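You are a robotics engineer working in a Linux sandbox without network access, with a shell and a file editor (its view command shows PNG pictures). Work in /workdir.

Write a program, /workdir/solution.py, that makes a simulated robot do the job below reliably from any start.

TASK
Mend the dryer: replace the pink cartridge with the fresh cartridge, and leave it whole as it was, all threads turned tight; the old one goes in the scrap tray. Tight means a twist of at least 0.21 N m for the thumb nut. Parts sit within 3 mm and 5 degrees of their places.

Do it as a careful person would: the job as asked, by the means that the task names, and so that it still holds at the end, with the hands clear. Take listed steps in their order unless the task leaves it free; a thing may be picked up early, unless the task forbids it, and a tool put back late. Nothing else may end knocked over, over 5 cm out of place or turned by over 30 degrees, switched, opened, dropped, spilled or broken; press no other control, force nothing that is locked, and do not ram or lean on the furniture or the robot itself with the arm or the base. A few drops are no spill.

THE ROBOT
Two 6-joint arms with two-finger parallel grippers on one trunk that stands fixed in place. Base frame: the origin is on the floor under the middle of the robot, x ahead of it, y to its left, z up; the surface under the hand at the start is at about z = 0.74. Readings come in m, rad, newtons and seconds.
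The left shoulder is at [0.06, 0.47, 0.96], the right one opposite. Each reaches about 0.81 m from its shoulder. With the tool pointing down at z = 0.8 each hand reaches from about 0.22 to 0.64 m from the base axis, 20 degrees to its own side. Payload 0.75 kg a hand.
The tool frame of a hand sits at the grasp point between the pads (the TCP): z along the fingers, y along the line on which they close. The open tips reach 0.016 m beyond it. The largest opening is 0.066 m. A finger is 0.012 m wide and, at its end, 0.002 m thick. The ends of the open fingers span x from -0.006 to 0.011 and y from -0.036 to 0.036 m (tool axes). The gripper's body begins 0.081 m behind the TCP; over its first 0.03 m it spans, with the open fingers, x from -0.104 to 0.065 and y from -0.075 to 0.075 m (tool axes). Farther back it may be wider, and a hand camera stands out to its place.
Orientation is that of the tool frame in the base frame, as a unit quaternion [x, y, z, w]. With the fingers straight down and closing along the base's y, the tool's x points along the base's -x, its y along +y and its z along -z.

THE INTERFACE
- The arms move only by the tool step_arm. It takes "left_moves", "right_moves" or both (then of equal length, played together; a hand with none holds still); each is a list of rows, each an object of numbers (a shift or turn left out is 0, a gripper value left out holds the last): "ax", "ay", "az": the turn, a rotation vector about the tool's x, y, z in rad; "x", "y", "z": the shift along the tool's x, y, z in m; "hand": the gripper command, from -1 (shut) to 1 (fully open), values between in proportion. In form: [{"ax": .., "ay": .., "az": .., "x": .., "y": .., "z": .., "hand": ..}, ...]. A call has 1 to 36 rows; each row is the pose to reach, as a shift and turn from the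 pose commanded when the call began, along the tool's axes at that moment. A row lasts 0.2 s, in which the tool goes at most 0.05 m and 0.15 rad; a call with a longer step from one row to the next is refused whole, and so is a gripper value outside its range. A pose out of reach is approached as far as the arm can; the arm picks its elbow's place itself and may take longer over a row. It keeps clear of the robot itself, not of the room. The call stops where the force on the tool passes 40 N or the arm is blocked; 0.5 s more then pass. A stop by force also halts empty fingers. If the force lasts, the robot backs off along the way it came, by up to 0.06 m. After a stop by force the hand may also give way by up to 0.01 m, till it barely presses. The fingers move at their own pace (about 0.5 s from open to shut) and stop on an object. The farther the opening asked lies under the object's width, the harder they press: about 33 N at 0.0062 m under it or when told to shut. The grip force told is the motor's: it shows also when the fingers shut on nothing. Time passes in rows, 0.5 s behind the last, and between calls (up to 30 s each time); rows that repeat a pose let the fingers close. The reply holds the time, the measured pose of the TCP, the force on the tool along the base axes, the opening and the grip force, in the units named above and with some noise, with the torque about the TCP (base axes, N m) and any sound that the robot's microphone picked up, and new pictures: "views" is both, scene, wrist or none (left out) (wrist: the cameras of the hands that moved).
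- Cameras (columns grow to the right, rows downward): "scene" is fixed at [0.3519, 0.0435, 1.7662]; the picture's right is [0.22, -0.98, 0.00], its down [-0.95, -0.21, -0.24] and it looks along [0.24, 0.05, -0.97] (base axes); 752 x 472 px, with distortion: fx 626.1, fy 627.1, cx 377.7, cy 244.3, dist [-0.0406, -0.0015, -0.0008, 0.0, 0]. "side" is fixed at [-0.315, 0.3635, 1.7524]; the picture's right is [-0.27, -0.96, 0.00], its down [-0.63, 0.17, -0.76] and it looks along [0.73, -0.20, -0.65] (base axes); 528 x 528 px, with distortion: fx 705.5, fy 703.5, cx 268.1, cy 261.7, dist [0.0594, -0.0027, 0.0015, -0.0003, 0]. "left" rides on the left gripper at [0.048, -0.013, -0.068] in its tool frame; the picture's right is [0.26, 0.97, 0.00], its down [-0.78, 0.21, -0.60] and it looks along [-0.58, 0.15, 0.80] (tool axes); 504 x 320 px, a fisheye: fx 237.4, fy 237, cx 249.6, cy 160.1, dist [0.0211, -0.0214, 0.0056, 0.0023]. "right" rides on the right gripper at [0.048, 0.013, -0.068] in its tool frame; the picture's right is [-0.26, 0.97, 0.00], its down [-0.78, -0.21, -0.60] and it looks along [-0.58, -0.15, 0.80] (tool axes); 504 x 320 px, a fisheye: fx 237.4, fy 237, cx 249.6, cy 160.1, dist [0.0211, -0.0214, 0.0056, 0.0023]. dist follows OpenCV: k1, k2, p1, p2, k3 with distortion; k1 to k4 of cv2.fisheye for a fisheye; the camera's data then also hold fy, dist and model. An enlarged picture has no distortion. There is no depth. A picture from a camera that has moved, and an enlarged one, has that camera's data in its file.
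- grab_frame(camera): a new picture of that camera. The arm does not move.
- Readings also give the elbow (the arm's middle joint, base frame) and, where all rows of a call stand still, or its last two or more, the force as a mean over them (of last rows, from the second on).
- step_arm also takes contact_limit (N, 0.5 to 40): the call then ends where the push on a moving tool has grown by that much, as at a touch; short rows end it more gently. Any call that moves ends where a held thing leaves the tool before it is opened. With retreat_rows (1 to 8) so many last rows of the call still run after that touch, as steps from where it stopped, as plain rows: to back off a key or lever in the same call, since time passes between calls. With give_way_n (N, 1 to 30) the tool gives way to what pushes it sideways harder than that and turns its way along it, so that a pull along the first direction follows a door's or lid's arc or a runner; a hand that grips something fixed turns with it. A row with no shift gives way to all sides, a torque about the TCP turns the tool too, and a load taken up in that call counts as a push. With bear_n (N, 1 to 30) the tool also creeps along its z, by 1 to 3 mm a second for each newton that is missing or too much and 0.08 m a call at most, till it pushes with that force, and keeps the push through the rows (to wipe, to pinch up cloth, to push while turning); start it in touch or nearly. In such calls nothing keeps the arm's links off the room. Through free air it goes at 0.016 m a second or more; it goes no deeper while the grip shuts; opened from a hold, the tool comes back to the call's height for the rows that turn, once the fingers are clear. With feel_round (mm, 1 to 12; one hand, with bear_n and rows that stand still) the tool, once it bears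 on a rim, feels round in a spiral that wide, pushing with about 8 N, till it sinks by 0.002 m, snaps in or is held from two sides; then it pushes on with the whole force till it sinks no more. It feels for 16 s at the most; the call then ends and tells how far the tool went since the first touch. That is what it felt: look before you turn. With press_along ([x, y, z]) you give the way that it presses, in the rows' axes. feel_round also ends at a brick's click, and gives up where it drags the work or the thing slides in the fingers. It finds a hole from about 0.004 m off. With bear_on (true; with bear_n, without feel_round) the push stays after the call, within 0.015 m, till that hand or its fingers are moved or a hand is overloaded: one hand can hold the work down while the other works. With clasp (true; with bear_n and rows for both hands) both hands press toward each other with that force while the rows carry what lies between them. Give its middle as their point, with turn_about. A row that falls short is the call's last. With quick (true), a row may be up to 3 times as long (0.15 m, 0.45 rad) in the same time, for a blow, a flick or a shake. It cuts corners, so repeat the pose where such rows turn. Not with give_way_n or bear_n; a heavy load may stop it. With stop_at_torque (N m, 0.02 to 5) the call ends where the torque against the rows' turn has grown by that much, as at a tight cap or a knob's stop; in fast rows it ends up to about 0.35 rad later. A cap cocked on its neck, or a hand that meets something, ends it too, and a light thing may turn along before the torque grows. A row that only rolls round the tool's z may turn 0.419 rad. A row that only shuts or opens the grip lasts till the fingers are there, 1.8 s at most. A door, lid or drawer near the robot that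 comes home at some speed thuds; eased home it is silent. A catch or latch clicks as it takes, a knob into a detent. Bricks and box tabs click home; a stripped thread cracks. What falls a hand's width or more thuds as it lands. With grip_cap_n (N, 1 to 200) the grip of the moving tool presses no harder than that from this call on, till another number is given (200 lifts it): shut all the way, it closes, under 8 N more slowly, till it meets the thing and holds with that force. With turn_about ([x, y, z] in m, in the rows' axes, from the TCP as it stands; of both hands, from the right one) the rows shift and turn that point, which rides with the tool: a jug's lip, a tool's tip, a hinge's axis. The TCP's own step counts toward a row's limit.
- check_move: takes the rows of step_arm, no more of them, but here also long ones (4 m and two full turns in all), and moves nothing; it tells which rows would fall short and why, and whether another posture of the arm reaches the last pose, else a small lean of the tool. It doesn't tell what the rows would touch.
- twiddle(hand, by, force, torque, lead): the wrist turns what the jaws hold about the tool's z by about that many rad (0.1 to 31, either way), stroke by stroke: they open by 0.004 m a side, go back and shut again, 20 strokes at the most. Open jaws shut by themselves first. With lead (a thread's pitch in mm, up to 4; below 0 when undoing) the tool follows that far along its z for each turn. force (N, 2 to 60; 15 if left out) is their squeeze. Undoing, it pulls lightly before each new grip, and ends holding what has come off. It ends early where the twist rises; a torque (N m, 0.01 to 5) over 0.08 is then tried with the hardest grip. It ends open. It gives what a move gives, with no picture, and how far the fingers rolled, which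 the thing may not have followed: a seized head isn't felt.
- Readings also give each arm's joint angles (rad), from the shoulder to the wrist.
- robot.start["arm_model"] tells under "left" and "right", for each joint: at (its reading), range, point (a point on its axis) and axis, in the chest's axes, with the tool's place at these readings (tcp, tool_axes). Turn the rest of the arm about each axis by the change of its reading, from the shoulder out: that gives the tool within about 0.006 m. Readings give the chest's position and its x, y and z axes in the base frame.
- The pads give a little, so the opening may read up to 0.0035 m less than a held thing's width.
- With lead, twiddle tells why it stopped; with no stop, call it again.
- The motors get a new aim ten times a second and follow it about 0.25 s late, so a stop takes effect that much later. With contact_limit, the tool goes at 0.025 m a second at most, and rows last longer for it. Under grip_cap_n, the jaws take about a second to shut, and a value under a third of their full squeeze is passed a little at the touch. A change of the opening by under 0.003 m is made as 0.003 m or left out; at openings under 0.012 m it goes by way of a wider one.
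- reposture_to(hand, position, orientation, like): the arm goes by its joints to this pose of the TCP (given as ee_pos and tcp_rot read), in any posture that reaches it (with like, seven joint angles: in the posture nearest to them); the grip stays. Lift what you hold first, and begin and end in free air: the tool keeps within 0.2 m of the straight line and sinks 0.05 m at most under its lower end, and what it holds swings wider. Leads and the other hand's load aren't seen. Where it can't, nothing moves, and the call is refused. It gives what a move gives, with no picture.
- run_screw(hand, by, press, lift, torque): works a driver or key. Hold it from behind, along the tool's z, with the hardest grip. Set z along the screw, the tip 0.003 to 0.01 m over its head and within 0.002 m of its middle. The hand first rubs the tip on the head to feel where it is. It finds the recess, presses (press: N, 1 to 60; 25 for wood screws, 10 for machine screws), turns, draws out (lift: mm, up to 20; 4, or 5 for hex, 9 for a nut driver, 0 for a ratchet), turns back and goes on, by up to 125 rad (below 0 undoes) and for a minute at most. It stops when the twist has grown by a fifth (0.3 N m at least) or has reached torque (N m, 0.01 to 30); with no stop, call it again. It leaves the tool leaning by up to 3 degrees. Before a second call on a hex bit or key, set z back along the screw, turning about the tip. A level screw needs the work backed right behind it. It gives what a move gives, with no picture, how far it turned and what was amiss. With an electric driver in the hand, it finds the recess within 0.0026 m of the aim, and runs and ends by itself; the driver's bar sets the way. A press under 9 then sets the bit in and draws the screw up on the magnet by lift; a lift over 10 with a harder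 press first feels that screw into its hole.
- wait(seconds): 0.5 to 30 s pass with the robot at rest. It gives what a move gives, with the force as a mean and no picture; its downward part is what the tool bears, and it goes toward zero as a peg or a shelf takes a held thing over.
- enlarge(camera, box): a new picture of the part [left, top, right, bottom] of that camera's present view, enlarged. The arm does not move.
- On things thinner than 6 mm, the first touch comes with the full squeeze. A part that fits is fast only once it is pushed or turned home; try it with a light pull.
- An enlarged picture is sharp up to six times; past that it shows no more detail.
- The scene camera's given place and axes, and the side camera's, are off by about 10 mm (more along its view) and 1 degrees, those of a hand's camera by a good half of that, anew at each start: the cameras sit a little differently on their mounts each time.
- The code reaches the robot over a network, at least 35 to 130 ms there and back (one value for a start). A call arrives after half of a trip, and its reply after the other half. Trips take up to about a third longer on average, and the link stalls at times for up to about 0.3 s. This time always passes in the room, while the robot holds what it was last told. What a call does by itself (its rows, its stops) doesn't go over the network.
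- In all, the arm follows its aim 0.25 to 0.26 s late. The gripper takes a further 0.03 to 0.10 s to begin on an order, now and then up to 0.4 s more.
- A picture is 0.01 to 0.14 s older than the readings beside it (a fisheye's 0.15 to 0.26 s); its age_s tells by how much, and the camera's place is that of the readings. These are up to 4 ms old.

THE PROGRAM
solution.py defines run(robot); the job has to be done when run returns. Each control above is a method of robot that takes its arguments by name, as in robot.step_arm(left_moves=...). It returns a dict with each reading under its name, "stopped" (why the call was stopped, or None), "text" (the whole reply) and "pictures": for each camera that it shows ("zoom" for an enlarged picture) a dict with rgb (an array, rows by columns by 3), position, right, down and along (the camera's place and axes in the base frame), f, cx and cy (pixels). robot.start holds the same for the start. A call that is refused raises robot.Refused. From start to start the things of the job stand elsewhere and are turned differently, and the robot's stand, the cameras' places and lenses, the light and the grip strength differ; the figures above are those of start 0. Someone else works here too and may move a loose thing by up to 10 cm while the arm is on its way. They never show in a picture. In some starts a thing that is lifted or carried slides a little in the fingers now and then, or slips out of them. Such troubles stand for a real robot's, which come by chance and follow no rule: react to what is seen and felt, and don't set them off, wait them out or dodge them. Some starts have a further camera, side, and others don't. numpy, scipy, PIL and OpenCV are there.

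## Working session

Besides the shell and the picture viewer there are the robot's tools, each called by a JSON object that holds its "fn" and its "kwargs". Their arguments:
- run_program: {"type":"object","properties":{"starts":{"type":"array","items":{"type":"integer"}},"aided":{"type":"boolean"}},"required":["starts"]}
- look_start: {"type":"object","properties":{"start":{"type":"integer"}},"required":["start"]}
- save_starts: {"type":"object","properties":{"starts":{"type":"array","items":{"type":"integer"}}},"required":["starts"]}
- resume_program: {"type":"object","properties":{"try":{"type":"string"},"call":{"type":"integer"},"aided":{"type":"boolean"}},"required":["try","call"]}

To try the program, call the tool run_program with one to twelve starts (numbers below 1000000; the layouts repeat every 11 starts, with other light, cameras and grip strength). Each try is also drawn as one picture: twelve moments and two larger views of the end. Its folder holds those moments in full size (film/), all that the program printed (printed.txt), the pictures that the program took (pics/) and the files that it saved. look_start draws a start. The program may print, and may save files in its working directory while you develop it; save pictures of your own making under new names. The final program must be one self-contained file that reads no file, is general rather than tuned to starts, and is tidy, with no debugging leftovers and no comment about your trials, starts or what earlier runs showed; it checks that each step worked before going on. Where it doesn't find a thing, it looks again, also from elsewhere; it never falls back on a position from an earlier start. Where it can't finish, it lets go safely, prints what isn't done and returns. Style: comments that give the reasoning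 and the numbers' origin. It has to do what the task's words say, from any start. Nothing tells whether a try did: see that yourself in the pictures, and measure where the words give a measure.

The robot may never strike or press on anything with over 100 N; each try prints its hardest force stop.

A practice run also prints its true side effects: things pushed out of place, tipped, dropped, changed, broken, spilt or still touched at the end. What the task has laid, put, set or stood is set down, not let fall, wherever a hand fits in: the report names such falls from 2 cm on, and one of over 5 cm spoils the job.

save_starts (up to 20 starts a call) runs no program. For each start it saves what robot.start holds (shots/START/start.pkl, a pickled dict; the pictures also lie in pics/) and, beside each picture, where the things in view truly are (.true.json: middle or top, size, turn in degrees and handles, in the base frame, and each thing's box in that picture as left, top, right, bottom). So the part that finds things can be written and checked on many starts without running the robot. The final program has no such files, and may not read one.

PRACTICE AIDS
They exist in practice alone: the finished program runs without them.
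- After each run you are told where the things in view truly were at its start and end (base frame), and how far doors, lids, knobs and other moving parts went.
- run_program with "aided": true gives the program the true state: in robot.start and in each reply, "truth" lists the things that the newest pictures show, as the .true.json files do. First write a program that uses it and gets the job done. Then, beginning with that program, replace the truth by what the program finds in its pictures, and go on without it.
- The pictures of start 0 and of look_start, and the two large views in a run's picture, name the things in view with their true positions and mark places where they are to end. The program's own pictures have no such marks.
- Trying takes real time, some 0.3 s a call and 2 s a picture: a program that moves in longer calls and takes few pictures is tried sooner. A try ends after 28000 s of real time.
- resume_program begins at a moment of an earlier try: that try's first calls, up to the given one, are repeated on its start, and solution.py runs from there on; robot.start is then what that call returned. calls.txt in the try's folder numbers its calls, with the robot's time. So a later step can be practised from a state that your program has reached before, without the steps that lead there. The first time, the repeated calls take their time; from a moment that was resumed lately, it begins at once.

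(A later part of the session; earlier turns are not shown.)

```bash
cd /workdir && wc -l src/*.py && cat src/a_head.py src/b_shapes.py
```

```text
   94 src/a_head.py
  130 src/b_shapes.py
  140 src/c_vision.py
  262 src/d_arm.py
  100 src/e_room.py
  298 src/f_plan.py
  542 src/g_job.py
 1566 total
"""Change the cartridge of the gas dryer.

Nut, lid and jacket come off the dryer's rod and are stood on free table; the pink
cartridge goes to the tray, the fresh one onto the rod, and the rest back on.

The arm's readings are millimetres and degrees off, far more than the play of the
parts on the rod.  So each grip and each fit is aimed with the hand's own camera:
the outline of a known shape is laid over the picture, and that tells where the
thing lies as seen from the fingers.  Lengths are in m and angles in rad, except
that shapes are written in mm.
"""
import itertools
from collections import namedtuple

import cv2
import numpy as np
from numpy.linalg import inv, norm
from scipy.spatial import ConvexHull
from scipy.spatial.transform import Rotation

UP = np.array([0.0, 0.0, 1.0])
TABLE_Z = 0.74  # from the robot's description


class Trouble(Exception):
    """A step did not work out; the text says which."""


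# ---------------------------------------------------------------- poses

def frame(rotation=None, position=(0, 0, 0)):
    pose = np.eye(4)
    if rotation is not None:
        pose[:3, :3] = rotation
    pose[:3, 3] = position
    return pose


def turn(vector):
    return cv2.Rodrigues(np.asarray(vector, float))[0]


def turn_vector(rotation):
    return Rotation.from_matrix(rotation).as_rotvec()


def twist(step):
    """The pose for six numbers: a shift and a rotation vector."""
    return frame(turn(step[3:]), step[:3])


def untwist(pose):
    return np.r_[pose[:3, 3], turn_vector(pose[:3, :3])]


def apply(pose, points):
    return points @ pose[:3, :3].T + pose[:3, 3]


def moved(pose, shift):
    return frame(pose[:3, :3], pose[:3, 3] + shift)


def standing(position, yaw=0.0):
    return frame(turn(UP * yaw), position)


def carry_over(pose):
    """The matrix that takes a small twist from the frame at pose to the outer frame."""
    rotation = pose[:3, :3]
    lever = np.cross(pose[:3, 3], rotation.T).T
    return np.block([[rotation, lever], [np.zeros((3, 3)), rotation]])


def spread(*deviations):
    return np.diag(np.square(deviations))


def angle_between(a, b):
    return np.arctan2(norm(np.cross(a, b)), np.dot(a, b))


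def swing(a, b):
    """The least rotation that takes the direction a to b."""
    axis = np.cross(a, b)
    return turn(axis / max(norm(axis), 1e-9) * angle_between(a, b))


def carried(pose, before, after):
    """A pose moved along with a round part, whose turn about its own axis does not matter."""
    rotation = swing(before[:3, 2], after[:3, 2])
    return frame(rotation @ pose[:3, :3], after[:3, 3] + rotation @ (pose[:3, 3] - before[:3, 3]))


# ---------------------------------------------------------------- shapes

# An ink tells how the inside of a piece differs from what lies around it, as weights
# of red, green and blue.  ANY takes each change of colour, as bare metal and glass need.
ANY, DARK, YELLOW = (0, 0, 0), (-0.33, -0.33, -0.33), (0.5, 0, -0.5)


class Piece:
    """A convex solid or a flat face, given in mm.  With no ink, it is not looked for."""

    def __init__(self, points, ink=None, clear=False):
        self.points = np.asarray(points, float) / 1000
        self.ink = ink
        flat = np.linalg.matrix_rank(self.points - self.points[0], 1e-6) < 3
        self.faces = None if flat else np.unique(ConvexHull(self.points).equations.round(7), axis=0)
        self.opaque = not flat and not clear
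        self.cut = np.zeros(len(self.points), bool)  # corners where the real thing goes on

    def hides(self, points, eye, slack):
        """Which points lie behind this piece, shrunk by slack, as seen from the eye."""
        outside = self.faces[:, :3] @ eye + self.faces[:, 3] + slack
        closing = (points - eye) @ self.faces[:, :3].T
        with np.errstate(divide="ignore", invalid="ignore"):
            at = -outside / closing
        enters = np.where(closing < 0, at, 0).max(1).clip(0)
        leaves = np.where(closing > 0, at, 1).min(1).clip(max=1)
        return enters < leaves

    def distance(self, points):
        return (points @ self.faces[:, :3].T + self.faces[:, 3]).max(1)

    def raised(self, height, inked=True):
        return Piece((self.points + UP * height) * 1000, self.ink if inked else None, not self.opaque)


def lathe(profile, ink=None, sides=24, clear=False):
    """A round piece about z, from (radius, height) pairs; a single pair makes a disc."""
    angles = np.arange(sides) * 2 * np.pi / sides
    return Piece([(r * np.cos(a), r * np.sin(a), z) for r, z in profile for a in angles], ink, clear)


def block(xs, ys, zs, ink=None, rounding=0.0):
    corners = np.array(list(itertools.product(xs, ys, zs)), float)
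    ways = np.array([w for w in itertools.product((-1, 0, 1), repeat=3) if any(w)], float)
    ways /= norm(ways, axis=1)[:, None]
    points = [corner + rounding * (way - out) for corner, out in zip(corners, np.sign(corners - corners.mean(0)))
              for way in ways if (way * out >= 0).all()]
    return Piece(np.unique(points, axis=0), ink)


def fingers(gap, whole=False):
    """The fingers in the tool frame: their last 26 mm, which are plain wedges and were
    measured in the hand camera's picture, or a hull that holds them up to the body."""
    root = ([(x, y, -75) for x in (-26, 26) for y in (6, 40)] if whole
            else [(x, y, -10) for x in (-10.8, 13.3) for y in (2.7, 13.3)])
    wedge = np.array([(x, y, 16) for x in (-1.7, 8.3) for y in (0, 1.6)] + root) + (0, gap * 500, 0)
    pair = [Piece(wedge * (1, side, 1), DARK) for side in (1, -1)]
    for finger in pair:
        finger.cut[4:] = True
    return pair


# All shapes stand on z = 0.  Their sizes were measured in enlarged pictures.
NUT = [lathe([(7, 0), (7, 3)]), lathe([(16, 3), (16, 16)], DARK, sides=12),
       lathe([(16, 16)], ANY, sides=12), lathe([(4.25, 16)], ANY)]
NUT_UNDERSIDE = [lathe([(7, 0)], ANY), lathe([(4.25, 0)], ANY), lathe([(16, 3)], ANY, sides=12)]
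LID = [lathe([(23, 0), (24.5, 2), (24.5, 6)]), lathe([(29, 6), (29, 12), (28, 14.5)], ANY),
       lathe([(28, 14.5)], ANY), lathe([(14, 14.5), (14, 28)], ANY), lathe([(14, 28)], ANY),
       lathe([(4.5, 28)], ANY)]
LID_UNDERSIDE = [lathe([(23, 0)], ANY), lathe([(4.5, 0)], ANY), lathe([(29, 6)], ANY)]
JACKET = [lathe([(27.8, 0), (27.8, 90)], ANY, clear=True), lathe([(27.8, 90)], ANY), lathe([(24.9, 90)], ANY)]
CARTRIDGE = [lathe([(20.4, 0), (20.4, 7)], ANY), lathe([(20, 7), (20, 68)], ANY),
             lathe([(20.4, 68), (20.4, 75)], ANY), lathe([(20.4, 75)], ANY), lathe([(5.75, 75)], ANY)]
BASE = [block((-44.8, 44.8), (-44.8, 44.8), (0, 24), DARK, rounding=2.7),
        block((44, 66.1), (-11.2, 11.2), (3.2,), ANY), block((-66.1, -44), (-11.2, 11.2), (3.2,), ANY),
        lathe([(24.3, 24), (24.3, 28.4), (22.5, 31)]), lathe([(22.5, 31)], ANY),
        lathe([(4, 31), (4, 144.2), (3, 146)], ANY), lathe([(3, 146)], ANY)]
DRYER_HULL = [block((-45, 45), (-45, 45), (0, 24)), block((-66, 66), (-11, 11), (0, 7)),  # base and tabs
              block((-29, 29), (45, 76), (0, 19)),                                        # nozzles
              lathe([(24.3, 24), (24.3, 31)]), lathe([(4, 31), (4, 146)])]
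TRAY = [block((-65, 65), (-60, 60), (0, 35), YELLOW, rounding=3)]
ROD_TOP, TRAY_FLOOR = 0.146, 0.004

# How far a part may be from where it is believed to be: shifts and turns about its middle, base axes.
SEEN_CLOSE = spread(0.002, 0.002, 0.001, 0.005, 0.005, 0.03)
SEEN_FROM_AFAR = spread(0.008, 0.008, 0.001, 0.005, 0.005, 0.08)
ON_THE_ROD = spread(0.0012, 0.0012, 0.004, 0.015, 0.015, 0.03)
LEANING = spread(0.008, 0.008, 0.006, 0.15, 0.15, 0.15)


class Part:
    """A loose, round part.  seat is the height of its foot on the dryer; rests are the tilts
    in which it can lie on a table; pinches tell at what height of it the fingers take it
    and how wide it is there, right way up and upside down."""

    def __init__(self, name, shape, seat, rests, pinches, underside=()):
        self.name, self.upper, self.underside, self.seat = name, shape, list(underside), seat
        self.rests, self.pinches, self.either_end = np.radians(rests), pinches, max(rests) < 180
        self.hull = [Piece(piece.points * 1000) for piece in shape if piece.faces is not None]
        self.skin = np.vstack([piece.points for piece in self.hull])
        self.radius, self.height = norm(self.skin[:, :2], axis=1).max(), self.skin[:, 2].max()
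        self.pose, self.doubt = None, SEEN_FROM_AFAR  # in the base frame, as last seen
        self.on_rod = self.lost = False
        self.refuted = []  # poses in which a close look has not found it

    def shape(self, pose=None):
        return self.upper + self.underside * int((self.pose if pose is None else pose)[2, 2] < 0.5)

    @property
    def grip(self):
        return self.pinches[-int(self.pose[2, 2] < 0.5)][0]

    @property
    def width(self):
        return self.pinches[-int(self.pose[2, 2] < 0.5)][1]

    def middle(self, pose=None):
        return apply(self.pose if pose is None else pose, UP * self.height / 2)

    def own_doubt(self, pose, doubt):
        """A doubt in the part's own frame, with the turn about its axis left open."""
        into = carry_over(inv(pose) @ frame(None, self.middle(pose)))
        return into @ doubt @ into.T + spread(0, 0, 0, 0, 0, 0.5)

    def resting(self, spot, tilt=0.0, heading=0.0):
        """The pose with its middle over the spot and its lowest point at the spot's height."""
        pose = frame(turn(UP * heading) @ turn([0, tilt, 0]))
        return moved(pose, spot - np.r_[self.middle(pose)[:2], apply(pose, self.skin)[:, 2].min()])
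```

```bash
cd /workdir && cat src/c_vision.py src/d_arm.py
```

```text
# ---------------------------------------------------------------- laying a shape over a picture

Outline = namedtuple("Outline", "points normals inks")
Fit = namedtuple("Fit", "pose spread score")  # pose: of the shape in the camera's frame
SEEN = 0.28  # the least score that counts as found: true fits get 0.35 to 0.7, a bare table under 0.1


class View:
    """An enlarged picture, which is free of distortion."""

    def __init__(self, picture, pose=None):
        self.rgb = picture["rgb"].astype(np.float32)
        self.size = np.array(self.rgb.shape[1::-1])
        self.f, self.centre = picture["f"], np.array([picture["cx"], picture["cy"]])
        axes = np.column_stack([picture["right"], picture["down"], picture["along"]])
        self.pose = frame(Rotation.from_matrix(axes).as_matrix(), picture["position"]) if pose is None else pose
        # Divided by the brightness around it, an edge counts the same in light and shade;
        # the 30 grey levels keep the grain of black areas from counting as edges.
        light = cv2.GaussianBlur(self.rgb.mean(2), (0, 0), 25)[..., None] + 30
        self.sharp = cv2.GaussianBlur(self.rgb, (0, 0), 0.8) / light
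        self.soft = cv2.GaussianBlur(self.sharp, (0, 0), 2.0)

    def project(self, points):
        return self.f * points[..., :2] / points[..., 2:] + self.centre

    def ray(self, pixels):
        flat = (np.asarray(pixels, float) - self.centre) / self.f
        return np.concatenate([flat, np.ones_like(flat[..., :1])], -1)


def sample(image, pixels):
    pixels = pixels.astype(np.float32)
    return cv2.remap(image, pixels[..., 0], pixels[..., 1], cv2.INTER_LINEAR, borderMode=cv2.BORDER_REPLICATE)


def outline(view, shape, pose, blockers, spacing=5.0):
    """Points along the visible rims of a shape, with the outward direction in the picture.
    Blockers are (pose, shape) pairs, in the camera's frame too, that may stand in front."""
    found = [np.zeros((0, 8))]
    for piece in shape:
        corners = apply(pose, piece.points)
        if piece.ink is None or corners[:, 2].min() < 0.01:
            continue
        pixels = view.project(corners)
        first = cv2.convexHull(pixels.astype(np.float32), returnPoints=False)[:, 0]
        second = np.roll(first, -1)
        sides = pixels[second] - pixels[first]
        ends = np.r_[0, np.cumsum(norm(sides, axis=1))]
        along = np.arange(spacing / 2, ends[-1], spacing)
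        side = np.searchsorted(ends, along) - 1
        a, b, length = first[side], second[side], np.diff(ends)[side]
        share = (along - ends[side]) / length
        share = share * corners[a, 2] / (share * corners[a, 2] + (1 - share) * corners[b, 2])
        points = piece.points[a] + share[:, None] * (piece.points[b] - piece.points[a])
        at = view.project(apply(pose, points))
        seen = ((at > 3) & (at < view.size - 4)).all(1) & ~(piece.cut[a] & piece.cut[b])
        normals = np.c_[sides[side, 1], -sides[side, 0]] / length[:, None]
        found.append(np.c_[points, normals, np.tile(piece.ink, (len(points), 1))][seen])
    found = np.vstack(found)
    # A shape's own pieces are shrunk so as not to hide their rims; others are grown for safety.
    for where, pieces, slack in [(pose, shape, 0.0003)] + [(*blocker, -0.001) for blocker in blockers]:
        to_blocker = inv(where)
        for piece in pieces:
            if piece.opaque:
                found = found[~piece.hides(apply(to_blocker @ pose, found[:, :3]), to_blocker[:3, 3], slack)]
    return Outline(found[:, :3], found[:, 3:5], found[:, 5:])


def contrast(inside, outside, inks):
    step = inside - outside
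    inked = np.einsum("ijk,ik->ij", step, inks).clip(0)
    return np.where(inks.any(1)[:, None], inked, np.sqrt(np.einsum("ijk,ijk->ij", step, step)) / 1.5)


def edges_across(view, pixels, rim, reach):
    """For each point of a rim, the four best edges within reach px: offset and merit (0 to 1)."""
    offsets = np.arange(-reach - 1, reach + 1.01, 0.5)
    across = pixels[:, None] + rim.normals[:, None] * offsets[:, None]
    tangent = (rim.normals[:, ::-1] * (-1, 1))[:, None]
    colours = sum(sample(view.sharp, across + tangent * k) for k in (-1.5, 0, 1.5)) / 3
    strength = contrast(colours[:, :-2], colours[:, 2:], rim.inks)
    before, here, after = strength[:, :-2], strength[:, 1:-1], strength[:, 2:]
    # A step of 5 % counts half: that is about twice the grain.
    merit = ((here >= after) & (here > before)) * here**2 / (here**2 + 0.05**2) * (1 + np.tanh(here / 0.3)) / 2
    peak = offsets[2:-2] + 0.25 * ((before - after) / np.minimum(before - 2 * here + after, -1e-6)).clip(-1, 1)
    best = np.argsort(-merit, axis=1)[:, :4]
    return np.take_along_axis(peak, best, 1), np.take_along_axis(merit, best, 1)


def slide(view, shape, pose, blockers, reach):
    """Slides the outline over the picture by up to reach px: the best (merit, pose)."""
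    rim = outline(view, shape, pose, blockers, 7.0)
    if len(rim.points) < 12:
        return 0.0, pose
    rim = Outline(*(values[::len(values) // 120 + 1] for values in rim))
    pixels = view.project(apply(pose, rim.points))
    shifts = np.array(list(itertools.product(np.arange(-reach, reach + 1, 3.0), repeat=2)))
    at, out = pixels[:, None] + shifts, rim.normals[:, None] * 2.5
    merit = np.tanh(contrast(sample(view.soft, at - out), sample(view.soft, at + out), rim.inks) / 0.15).mean(0)
    middle = pixels.mean(0)
    return merit.max(), frame(swing(view.ray(middle), view.ray(middle + shifts[merit.argmax()]))) @ pose


def snap(view, shape, pose, blockers, expected, doubt):
    """Draws the outline onto the picture's edges, from 8 px off down to less than one.
    The expected pose and its covariance settle whatever the edges leave open."""
    stiffness = inv(doubt)
    for width in (8, 4, 2, 1, 0.7):
        rim = outline(view, shape, pose, blockers)
        if len(rim.points) < 15:
            return Fit(pose, doubt, 0.0)
        points = apply(pose, rim.points)
        offsets, merit = edges_across(view, view.project(points), rim, 3 * width + 2)
        pull = np.c_[rim.normals, -(rim.normals * points[:, :2]).sum(1) / points[:, 2]] * view.f / points[:, 2:]
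        pull = pull @ pose[:3, :3]
        slope = np.c_[pull, np.cross(rim.points, pull)]
        astray, step = untwist(inv(expected) @ pose), np.zeros(6)
        for narrowing in np.linspace(1.3, 0.8, 6):
            like = merit * np.exp(-0.5 * ((offsets - (slope @ step)[:, None]) / (width * narrowing))**2)
            weight = like / (like.sum(1, keepdims=True) + 0.1) / (1 + width**2 / 2)
            firmness = slope.T @ (slope * weight.sum(1)[:, None]) + stiffness
            step = np.linalg.solve(firmness, slope.T @ (weight * offsets).sum(1) - stiffness @ astray)
        pose = pose @ twist(step)
    support = (merit * np.exp(-0.5 * (offsets - (slope @ step)[:, None])**2)).max(1)
    astray += step
    # The score is the share of the outline that lies on edges, less a little for straying
    # and a lot for straying by more than four deviations.
    strayed = astray @ stiffness @ astray
    return Fit(pose, inv(firmness), support.sum() / (len(support) + 5) - 0.004 * strayed - 0.015 * max(0, strayed - 16))


def match(view, shape, expected, doubt, blockers=(), tries=8, reach=30):
    """The best fit from the expected pose and from poses scattered around it."""
    scatter = np.random.default_rng(0).normal(size=(tries, 6)) @ np.linalg.cholesky(doubt).T
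    starts = [expected] + [expected @ twist(step) for step in scatter]
    slid = sorted((slide(view, shape, start, blockers, reach) for start in starts), key=lambda s: -s[0])
    starts = [expected] + [pose for _, pose in slid[:5]]
    return max((snap(view, shape, start, blockers, expected, doubt) for start in starts), key=lambda f: f.score)


# ---------------------------------------------------------------- the arms

class Chain:
    """The six moving joints: waist, shoulder, elbow, forearm, wrist, roll."""

    def __init__(self, start, side):
        model = start["arm_model"][side]
        chest = frame(np.transpose(start["chest axes"]), start["chest position"])
        self.used = norm(model["axis"], axis=1) > 0.5
        self.rest = np.array(model["at"])[self.used]
        self.axes = np.array(model["axis"])[self.used] @ chest[:3, :3].T
        self.axes /= norm(self.axes, axis=1)[:, None]
        self.pivots = apply(chest, np.array(model["point"])[self.used])
        self.shoulder = self.pivots[1]
        axes = Rotation.from_matrix(chest[:3, :3] @ np.transpose(model["tool_axes"])).as_matrix()
        self.tool = frame(axes, apply(chest, np.array(model["tcp"])))
        self.low, self.high = np.transpose(model["range"])[:, self.used]
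        self.low[2] = 0.42  # the elbow is straight at 0.2, where the arm can't be steered

    def unfold(self, joints):
        """The tool's pose, and its shift and turn for a turn of each joint."""
        pose, axes, pivots = np.eye(4), [], []
        for axis, pivot, angle in zip(self.axes, self.pivots, joints - self.rest):
            axes.append(pose[:3, :3] @ axis)
            pivots.append(apply(pose, pivot))
            rotation = turn(axis * angle)
            pose = pose @ frame(rotation, pivot - rotation @ pivot)
        pose = pose @ self.tool
        return pose, np.vstack([np.cross(axes, pose[:3, 3] - pivots).T, np.transpose(axes)])

    def pose(self, joints):
        return self.unfold(joints)[0]

    def solve(self, goal, joints):
        """The joints near the given ones that come closest to the goal.  A radian counts
        as only 0.1 m, so that at the end of its reach the tool leans before it falls short."""
        weights = np.array([1, 1, 1, 0.1, 0.1, 0.1])
        for _ in range(25):
            pose, slopes = self.unfold(joints)
            miss = weights * np.r_[goal[:3, 3] - pose[:3, 3], turn_vector(goal[:3, :3] @ pose[:3, :3].T)]
            slopes = slopes * weights[:, None]
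            for _ in range(2):
                step = np.linalg.solve(slopes.T @ slopes + 1e-6 * np.eye(6), slopes.T @ miss)
                at_stop = ((joints <= self.low) & (step < 0)) | ((joints >= self.high) & (step > 0))
                slopes = slopes * ~at_stop
            joints = np.clip(joints + step / max(1, abs(step).max() / 0.5), self.low, self.high)
            if abs(step).max() < 1e-4:
                break
        return joints


Sighting = namedtuple("Sighting", "score pose error doubt")


class Hand:
    """One arm with its gripper and camera.  All poses here are the best guess of true ones."""

    ROW = ("x", "y", "z", "ax", "ay", "az")
    UNKNOWN = spread(0.006, 0.006, 0.008, 0.05, 0.05, 0.05)  # the readings' error, as the description gives it

    def __init__(self, robot, side):
        self.robot, self.side = robot, side
        self.chain = Chain(robot.start, side)
        self.take_readings(robot.start)
        self.command = self.joints.copy()
        picture = robot.start["pictures"][side]
        self.lens = picture["f"], picture["cx"], picture["cy"]
        self.eye, self.eye_known = inv(self.read) @ View(picture).pose, False
        self.error = np.zeros(6)  # shift and turn about the TCP, base axes, from the read pose to the true one
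        self.fixes = []           # (joints, error, its covariance) as the camera has found them
        self.part = self.hold = None  # what is in the fingers, and its pose in the tool frame

    def take_readings(self, reply):
        def reading(name):
            return np.array(reply[f"{self.side}_{name}"], float)
        # The joints' angles are rounded to 1 mrad; the position, told to 0.1 mm, refines them.
        joints = reading("joint angles")[self.chain.used]
        pose, slopes = self.chain.unfold(joints)
        self.joints = joints + np.linalg.pinv(slopes[:3]) @ (reading("ee_pos") - pose[:3, 3])
        self.read = self.chain.pose(self.joints)
        self.gap, self.torque = float(reading("finger_gap")), reading("ft_torque")

    def slack(self):
        """A joint sticks until its command is this far ahead of it (measured by moving each one
        to and fro).  The shoulder's friction grows with the arm's weight on it, so with the reach."""
        reach = norm((self.read[:3, 3] - self.chain.shoulder)[:2])
        return np.array([4.5, 26 * reach, 2.5, 1.0, 1.0, 4.5]) / 1000

    # ---- where the hand truly is

    def corrected(self, read, sign=1):
        return frame(turn(sign * self.error[3:]) @ read[:3, :3], read[:3, 3] + sign * self.error[:3])

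    @property
    def pose(self):
        return self.corrected(self.read)

    @property
    def camera(self):
        return self.pose @ self.eye

    def pose_at(self, joints):
        return self.corrected(self.chain.pose(joints))

    def joints_for(self, goal, near):
        return self.chain.solve(self.corrected(goal, -1), near)

    def nearest_fix(self, joints):
        """The error found in the most similar posture, and how far it can be trusted in this one.
        The error changes by about 4 mm and 0.03 rad per radian of the joints, hardly with the roll."""
        if not self.fixes:
            return np.zeros(6), self.UNKNOWN
        apart = [norm((joints - fix[0]) * (1, 1, 1, 1, 1, 0.15)) for fix in self.fixes]
        index = np.argmin(apart - 0.01 * np.arange(len(apart)))  # the newer, the better
        shift, tilt = 0.0005 + 0.006 * min(apart[index], 1.2), 0.003 + 0.04 * min(apart[index], 1.2)
        return self.fixes[index][1], self.fixes[index][2] + spread(shift, shift, shift, tilt, tilt, tilt)

    # ---- seeing

    def look(self, half_width=0.5, below=0.0):
        """A picture from the top edge of the fisheye, which looks along the fingers, down to
        a little below its middle; both measures are in radians from that middle."""
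        self.take_readings(self.robot.wait(seconds=0.5))  # the picture is up to 0.26 s old
        self.check_hold(None)
        f, cx, cy = self.lens
        box = [cx - half_width * f, 0, cx + half_width * f, cy + below * f]
        return View(self.robot.enlarge(camera=self.side, box=[int(v) for v in box])["pictures"]["zoom"])

    def find_eye(self):
        """The camera sits some 5 mm off its told place; the fingers in its picture give the true one."""
        for gap in (0.066, 0.045, 0.03):
            self.open(gap)
            fit = match(self.look(0.6, 0.3), fingers(self.gap), inv(self.eye),
                        spread(0.006, 0.006, 0.006, 0.004, 0.004, 0.004), tries=12, reach=45)
            if fit.score > 0.5:
                self.eye, self.eye_known = inv(fit.pose), True
                return
        raise Trouble(f"the {self.side} camera does not make out its fingers")

    def in_the_way(self, others=()):
        """What may hide something from the camera: the fingers, their load, and other (pose, shape)s."""
        blockers = [(inv(self.eye), fingers(self.gap, whole=True))]
        if self.part:
            blockers.append((inv(self.eye) @ self.hold, self.part.hull))
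        return blockers + [(inv(self.camera) @ pose, shape) for pose, shape in others]

    def sight(self, view, shape, pose, doubt, others=(), tells_tilt=True, **search):
        """Looks for a shape near a pose that is known up to the covariance doubt.  What the picture
        shows amiss is shared out between the thing and the hand by how unsure each one is."""
        expected = inv(self.camera) @ pose
        effect = -carry_over(inv(pose) @ frame(None, self.pose[:3, 3]))
        own = self.nearest_fix(self.joints)[1]
        for slop in (0, 1):  # the second time, as if the hand were as unsure as at the start
            own = own + slop * self.UNKNOWN
            both = doubt + effect @ own @ effect.T
            fit = match(view, shape, expected, both, self.in_the_way(others), **search)
            if fit.score > SEEN:
                break
            search = {"tries": 32, "reach": 45}
        if not tells_tilt:
            middle = fit.pose @ frame(None, np.vstack([piece.points for piece in shape]).mean(0))
            fit = Fit(carried(fit.pose, middle, frame(expected[:3, :3], middle[:3, 3])), both, fit.score)
        pose = pose @ twist(doubt @ inv(both) @ untwist(inv(expected) @ fit.pose))
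        tool = pose @ inv(fit.pose) @ inv(self.eye)
        gain = own @ effect.T @ inv(both)
        error = np.r_[tool[:3, 3] - self.read[:3, 3], turn_vector(tool[:3, :3] @ self.read[:3, :3].T)]
        return Sighting(fit.score, pose, error, own - gain @ (both - fit.spread) @ gain.T)

    def believe(self, sighting):
        self.error = sighting.error
        self.fixes.append((self.joints, sighting.error, sighting.doubt))

    # ---- moving

    def send(self, rows, **options):
        try:
            reply = self.robot.step_arm(**{f"{self.side}_moves": rows}, **options)
        except self.robot.Refused as refusal:
            raise Trouble(f"a move of the {self.side} arm was refused: {refusal}") from None
        self.take_readings(reply)
        if reply["stopped"]:
            self.command = self.joints.copy()  # after a stop the robot aims at where it is
        return reply["stopped"]

    def follow(self, path, pressing=False):
        """Goes through joint positions, each joint's command ahead by its slack.  When pressing,
        what the arm has stayed behind is a push to be kept; in free air it is sag, and is written off."""
        for first in range(0, len(path), 20):
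            slack = self.slack()
            if not pressing:
                self.command = self.joints + np.clip(self.command - self.joints, -slack, slack)
            origin, at, rows = inv(self.chain.pose(self.command)), self.joints, []
            for joints in path[first:first + 20]:
                moves = abs(joints - at) > 0.001  # the encoders count in steps of 1.5 mrad
                self.command = np.where(moves, joints + np.sign(joints - at) * slack, self.command)
                at = np.where(moves, joints, at)
                rows.append(dict(zip(self.ROW, untwist(origin @ self.chain.pose(self.command)).tolist())))
            self.check_hold(self.send(rows + rows[-1:]))

    def check_hold(self, stopped):
        if self.part and (self.gap < self.part.width - 0.008 or "left the tool" in (stopped or "")):
            name, self.part = self.part.name, None
            raise Trouble(f"the {name} slipped out")
        if stopped:
            raise Trouble(f"the {self.side} arm was stopped: {stopped}")

    def straight(self, joints, goal, stride):
        """The joint positions along a straight line, stride m or 0.1 rad apart at most."""
        start = self.pose_at(joints)
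        shift, rotation = goal[:3, 3] - start[:3, 3], turn_vector(goal[:3, :3] @ start[:3, :3].T)
        count = int(max(norm(shift) / stride, norm(rotation) / 0.1)) + 1
        path = [joints]
        for share in np.arange(1, count + 1) / count:
            between = frame(turn(rotation * share) @ start[:3, :3], start[:3, 3] + shift * share)
            path.append(self.joints_for(between, path[-1]))
        return path[1:]

    def thinned(self, path):
        """Leaves out what positions it can, keeping the rows within 0.03 m and 0.11 rad."""
        poses, kept = [self.chain.pose(joints) for joints in path], []
        last = self.read
        for joints, pose, following in zip(path, poses, poses[1:]):
            step = untwist(inv(last) @ following)
            if norm(step[:3]) > 0.03 or norm(step[3:]) > 0.11:
                kept.append(joints)
                last = pose
        return kept + path[-1:]

    def line(self, goal, stride=0.01, pressing=False):
        self.follow(self.straight(self.joints, goal, stride), pressing)

    def settle(self, goal, point=(0, 0, 0), within=0.0007):
        """Nudges the hand until a point of the tool frame is over its goal; tells whether it got there."""
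        for _ in range(7):
            miss = apply(self.pose, np.array(point)) - apply(goal, np.array(point))
            askew = angle_between(self.pose[:3, 2], goal[:3, 2])
            if norm(miss[:2]) < within and abs(miss[2]) < 0.0015 and askew < 0.012:
                return True
            self.line(goal)
        return False

    def relax(self):
        """Takes the push out of the arm by aiming at where it is."""
        row = untwist(inv(self.chain.pose(self.command)) @ self.read)
        self.command = self.joints.copy()
        self.check_hold(self.send([dict(zip(self.ROW, row.tolist()))] * 2))

    def roll(self, angle, stride=0.4, **options):
        """Turns the tool about its z and nothing else; tells why it stopped, if it did."""
        count = int(abs(angle) / stride) + 1
        self.command[5] -= angle  # the last joint's axis is the tool's -z
        return self.send([{"az": angle * (i + 1) / count} for i in range(count)], **options)

    def open(self, gap):
        self.part = self.hold = None
        if abs(gap - self.gap) > 0.002:
            self.send([{"hand": float(np.clip(gap / 0.033 - 1, -1, 1))}])

    def shut(self):
        self.send([{"hand": -1.0}])
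```

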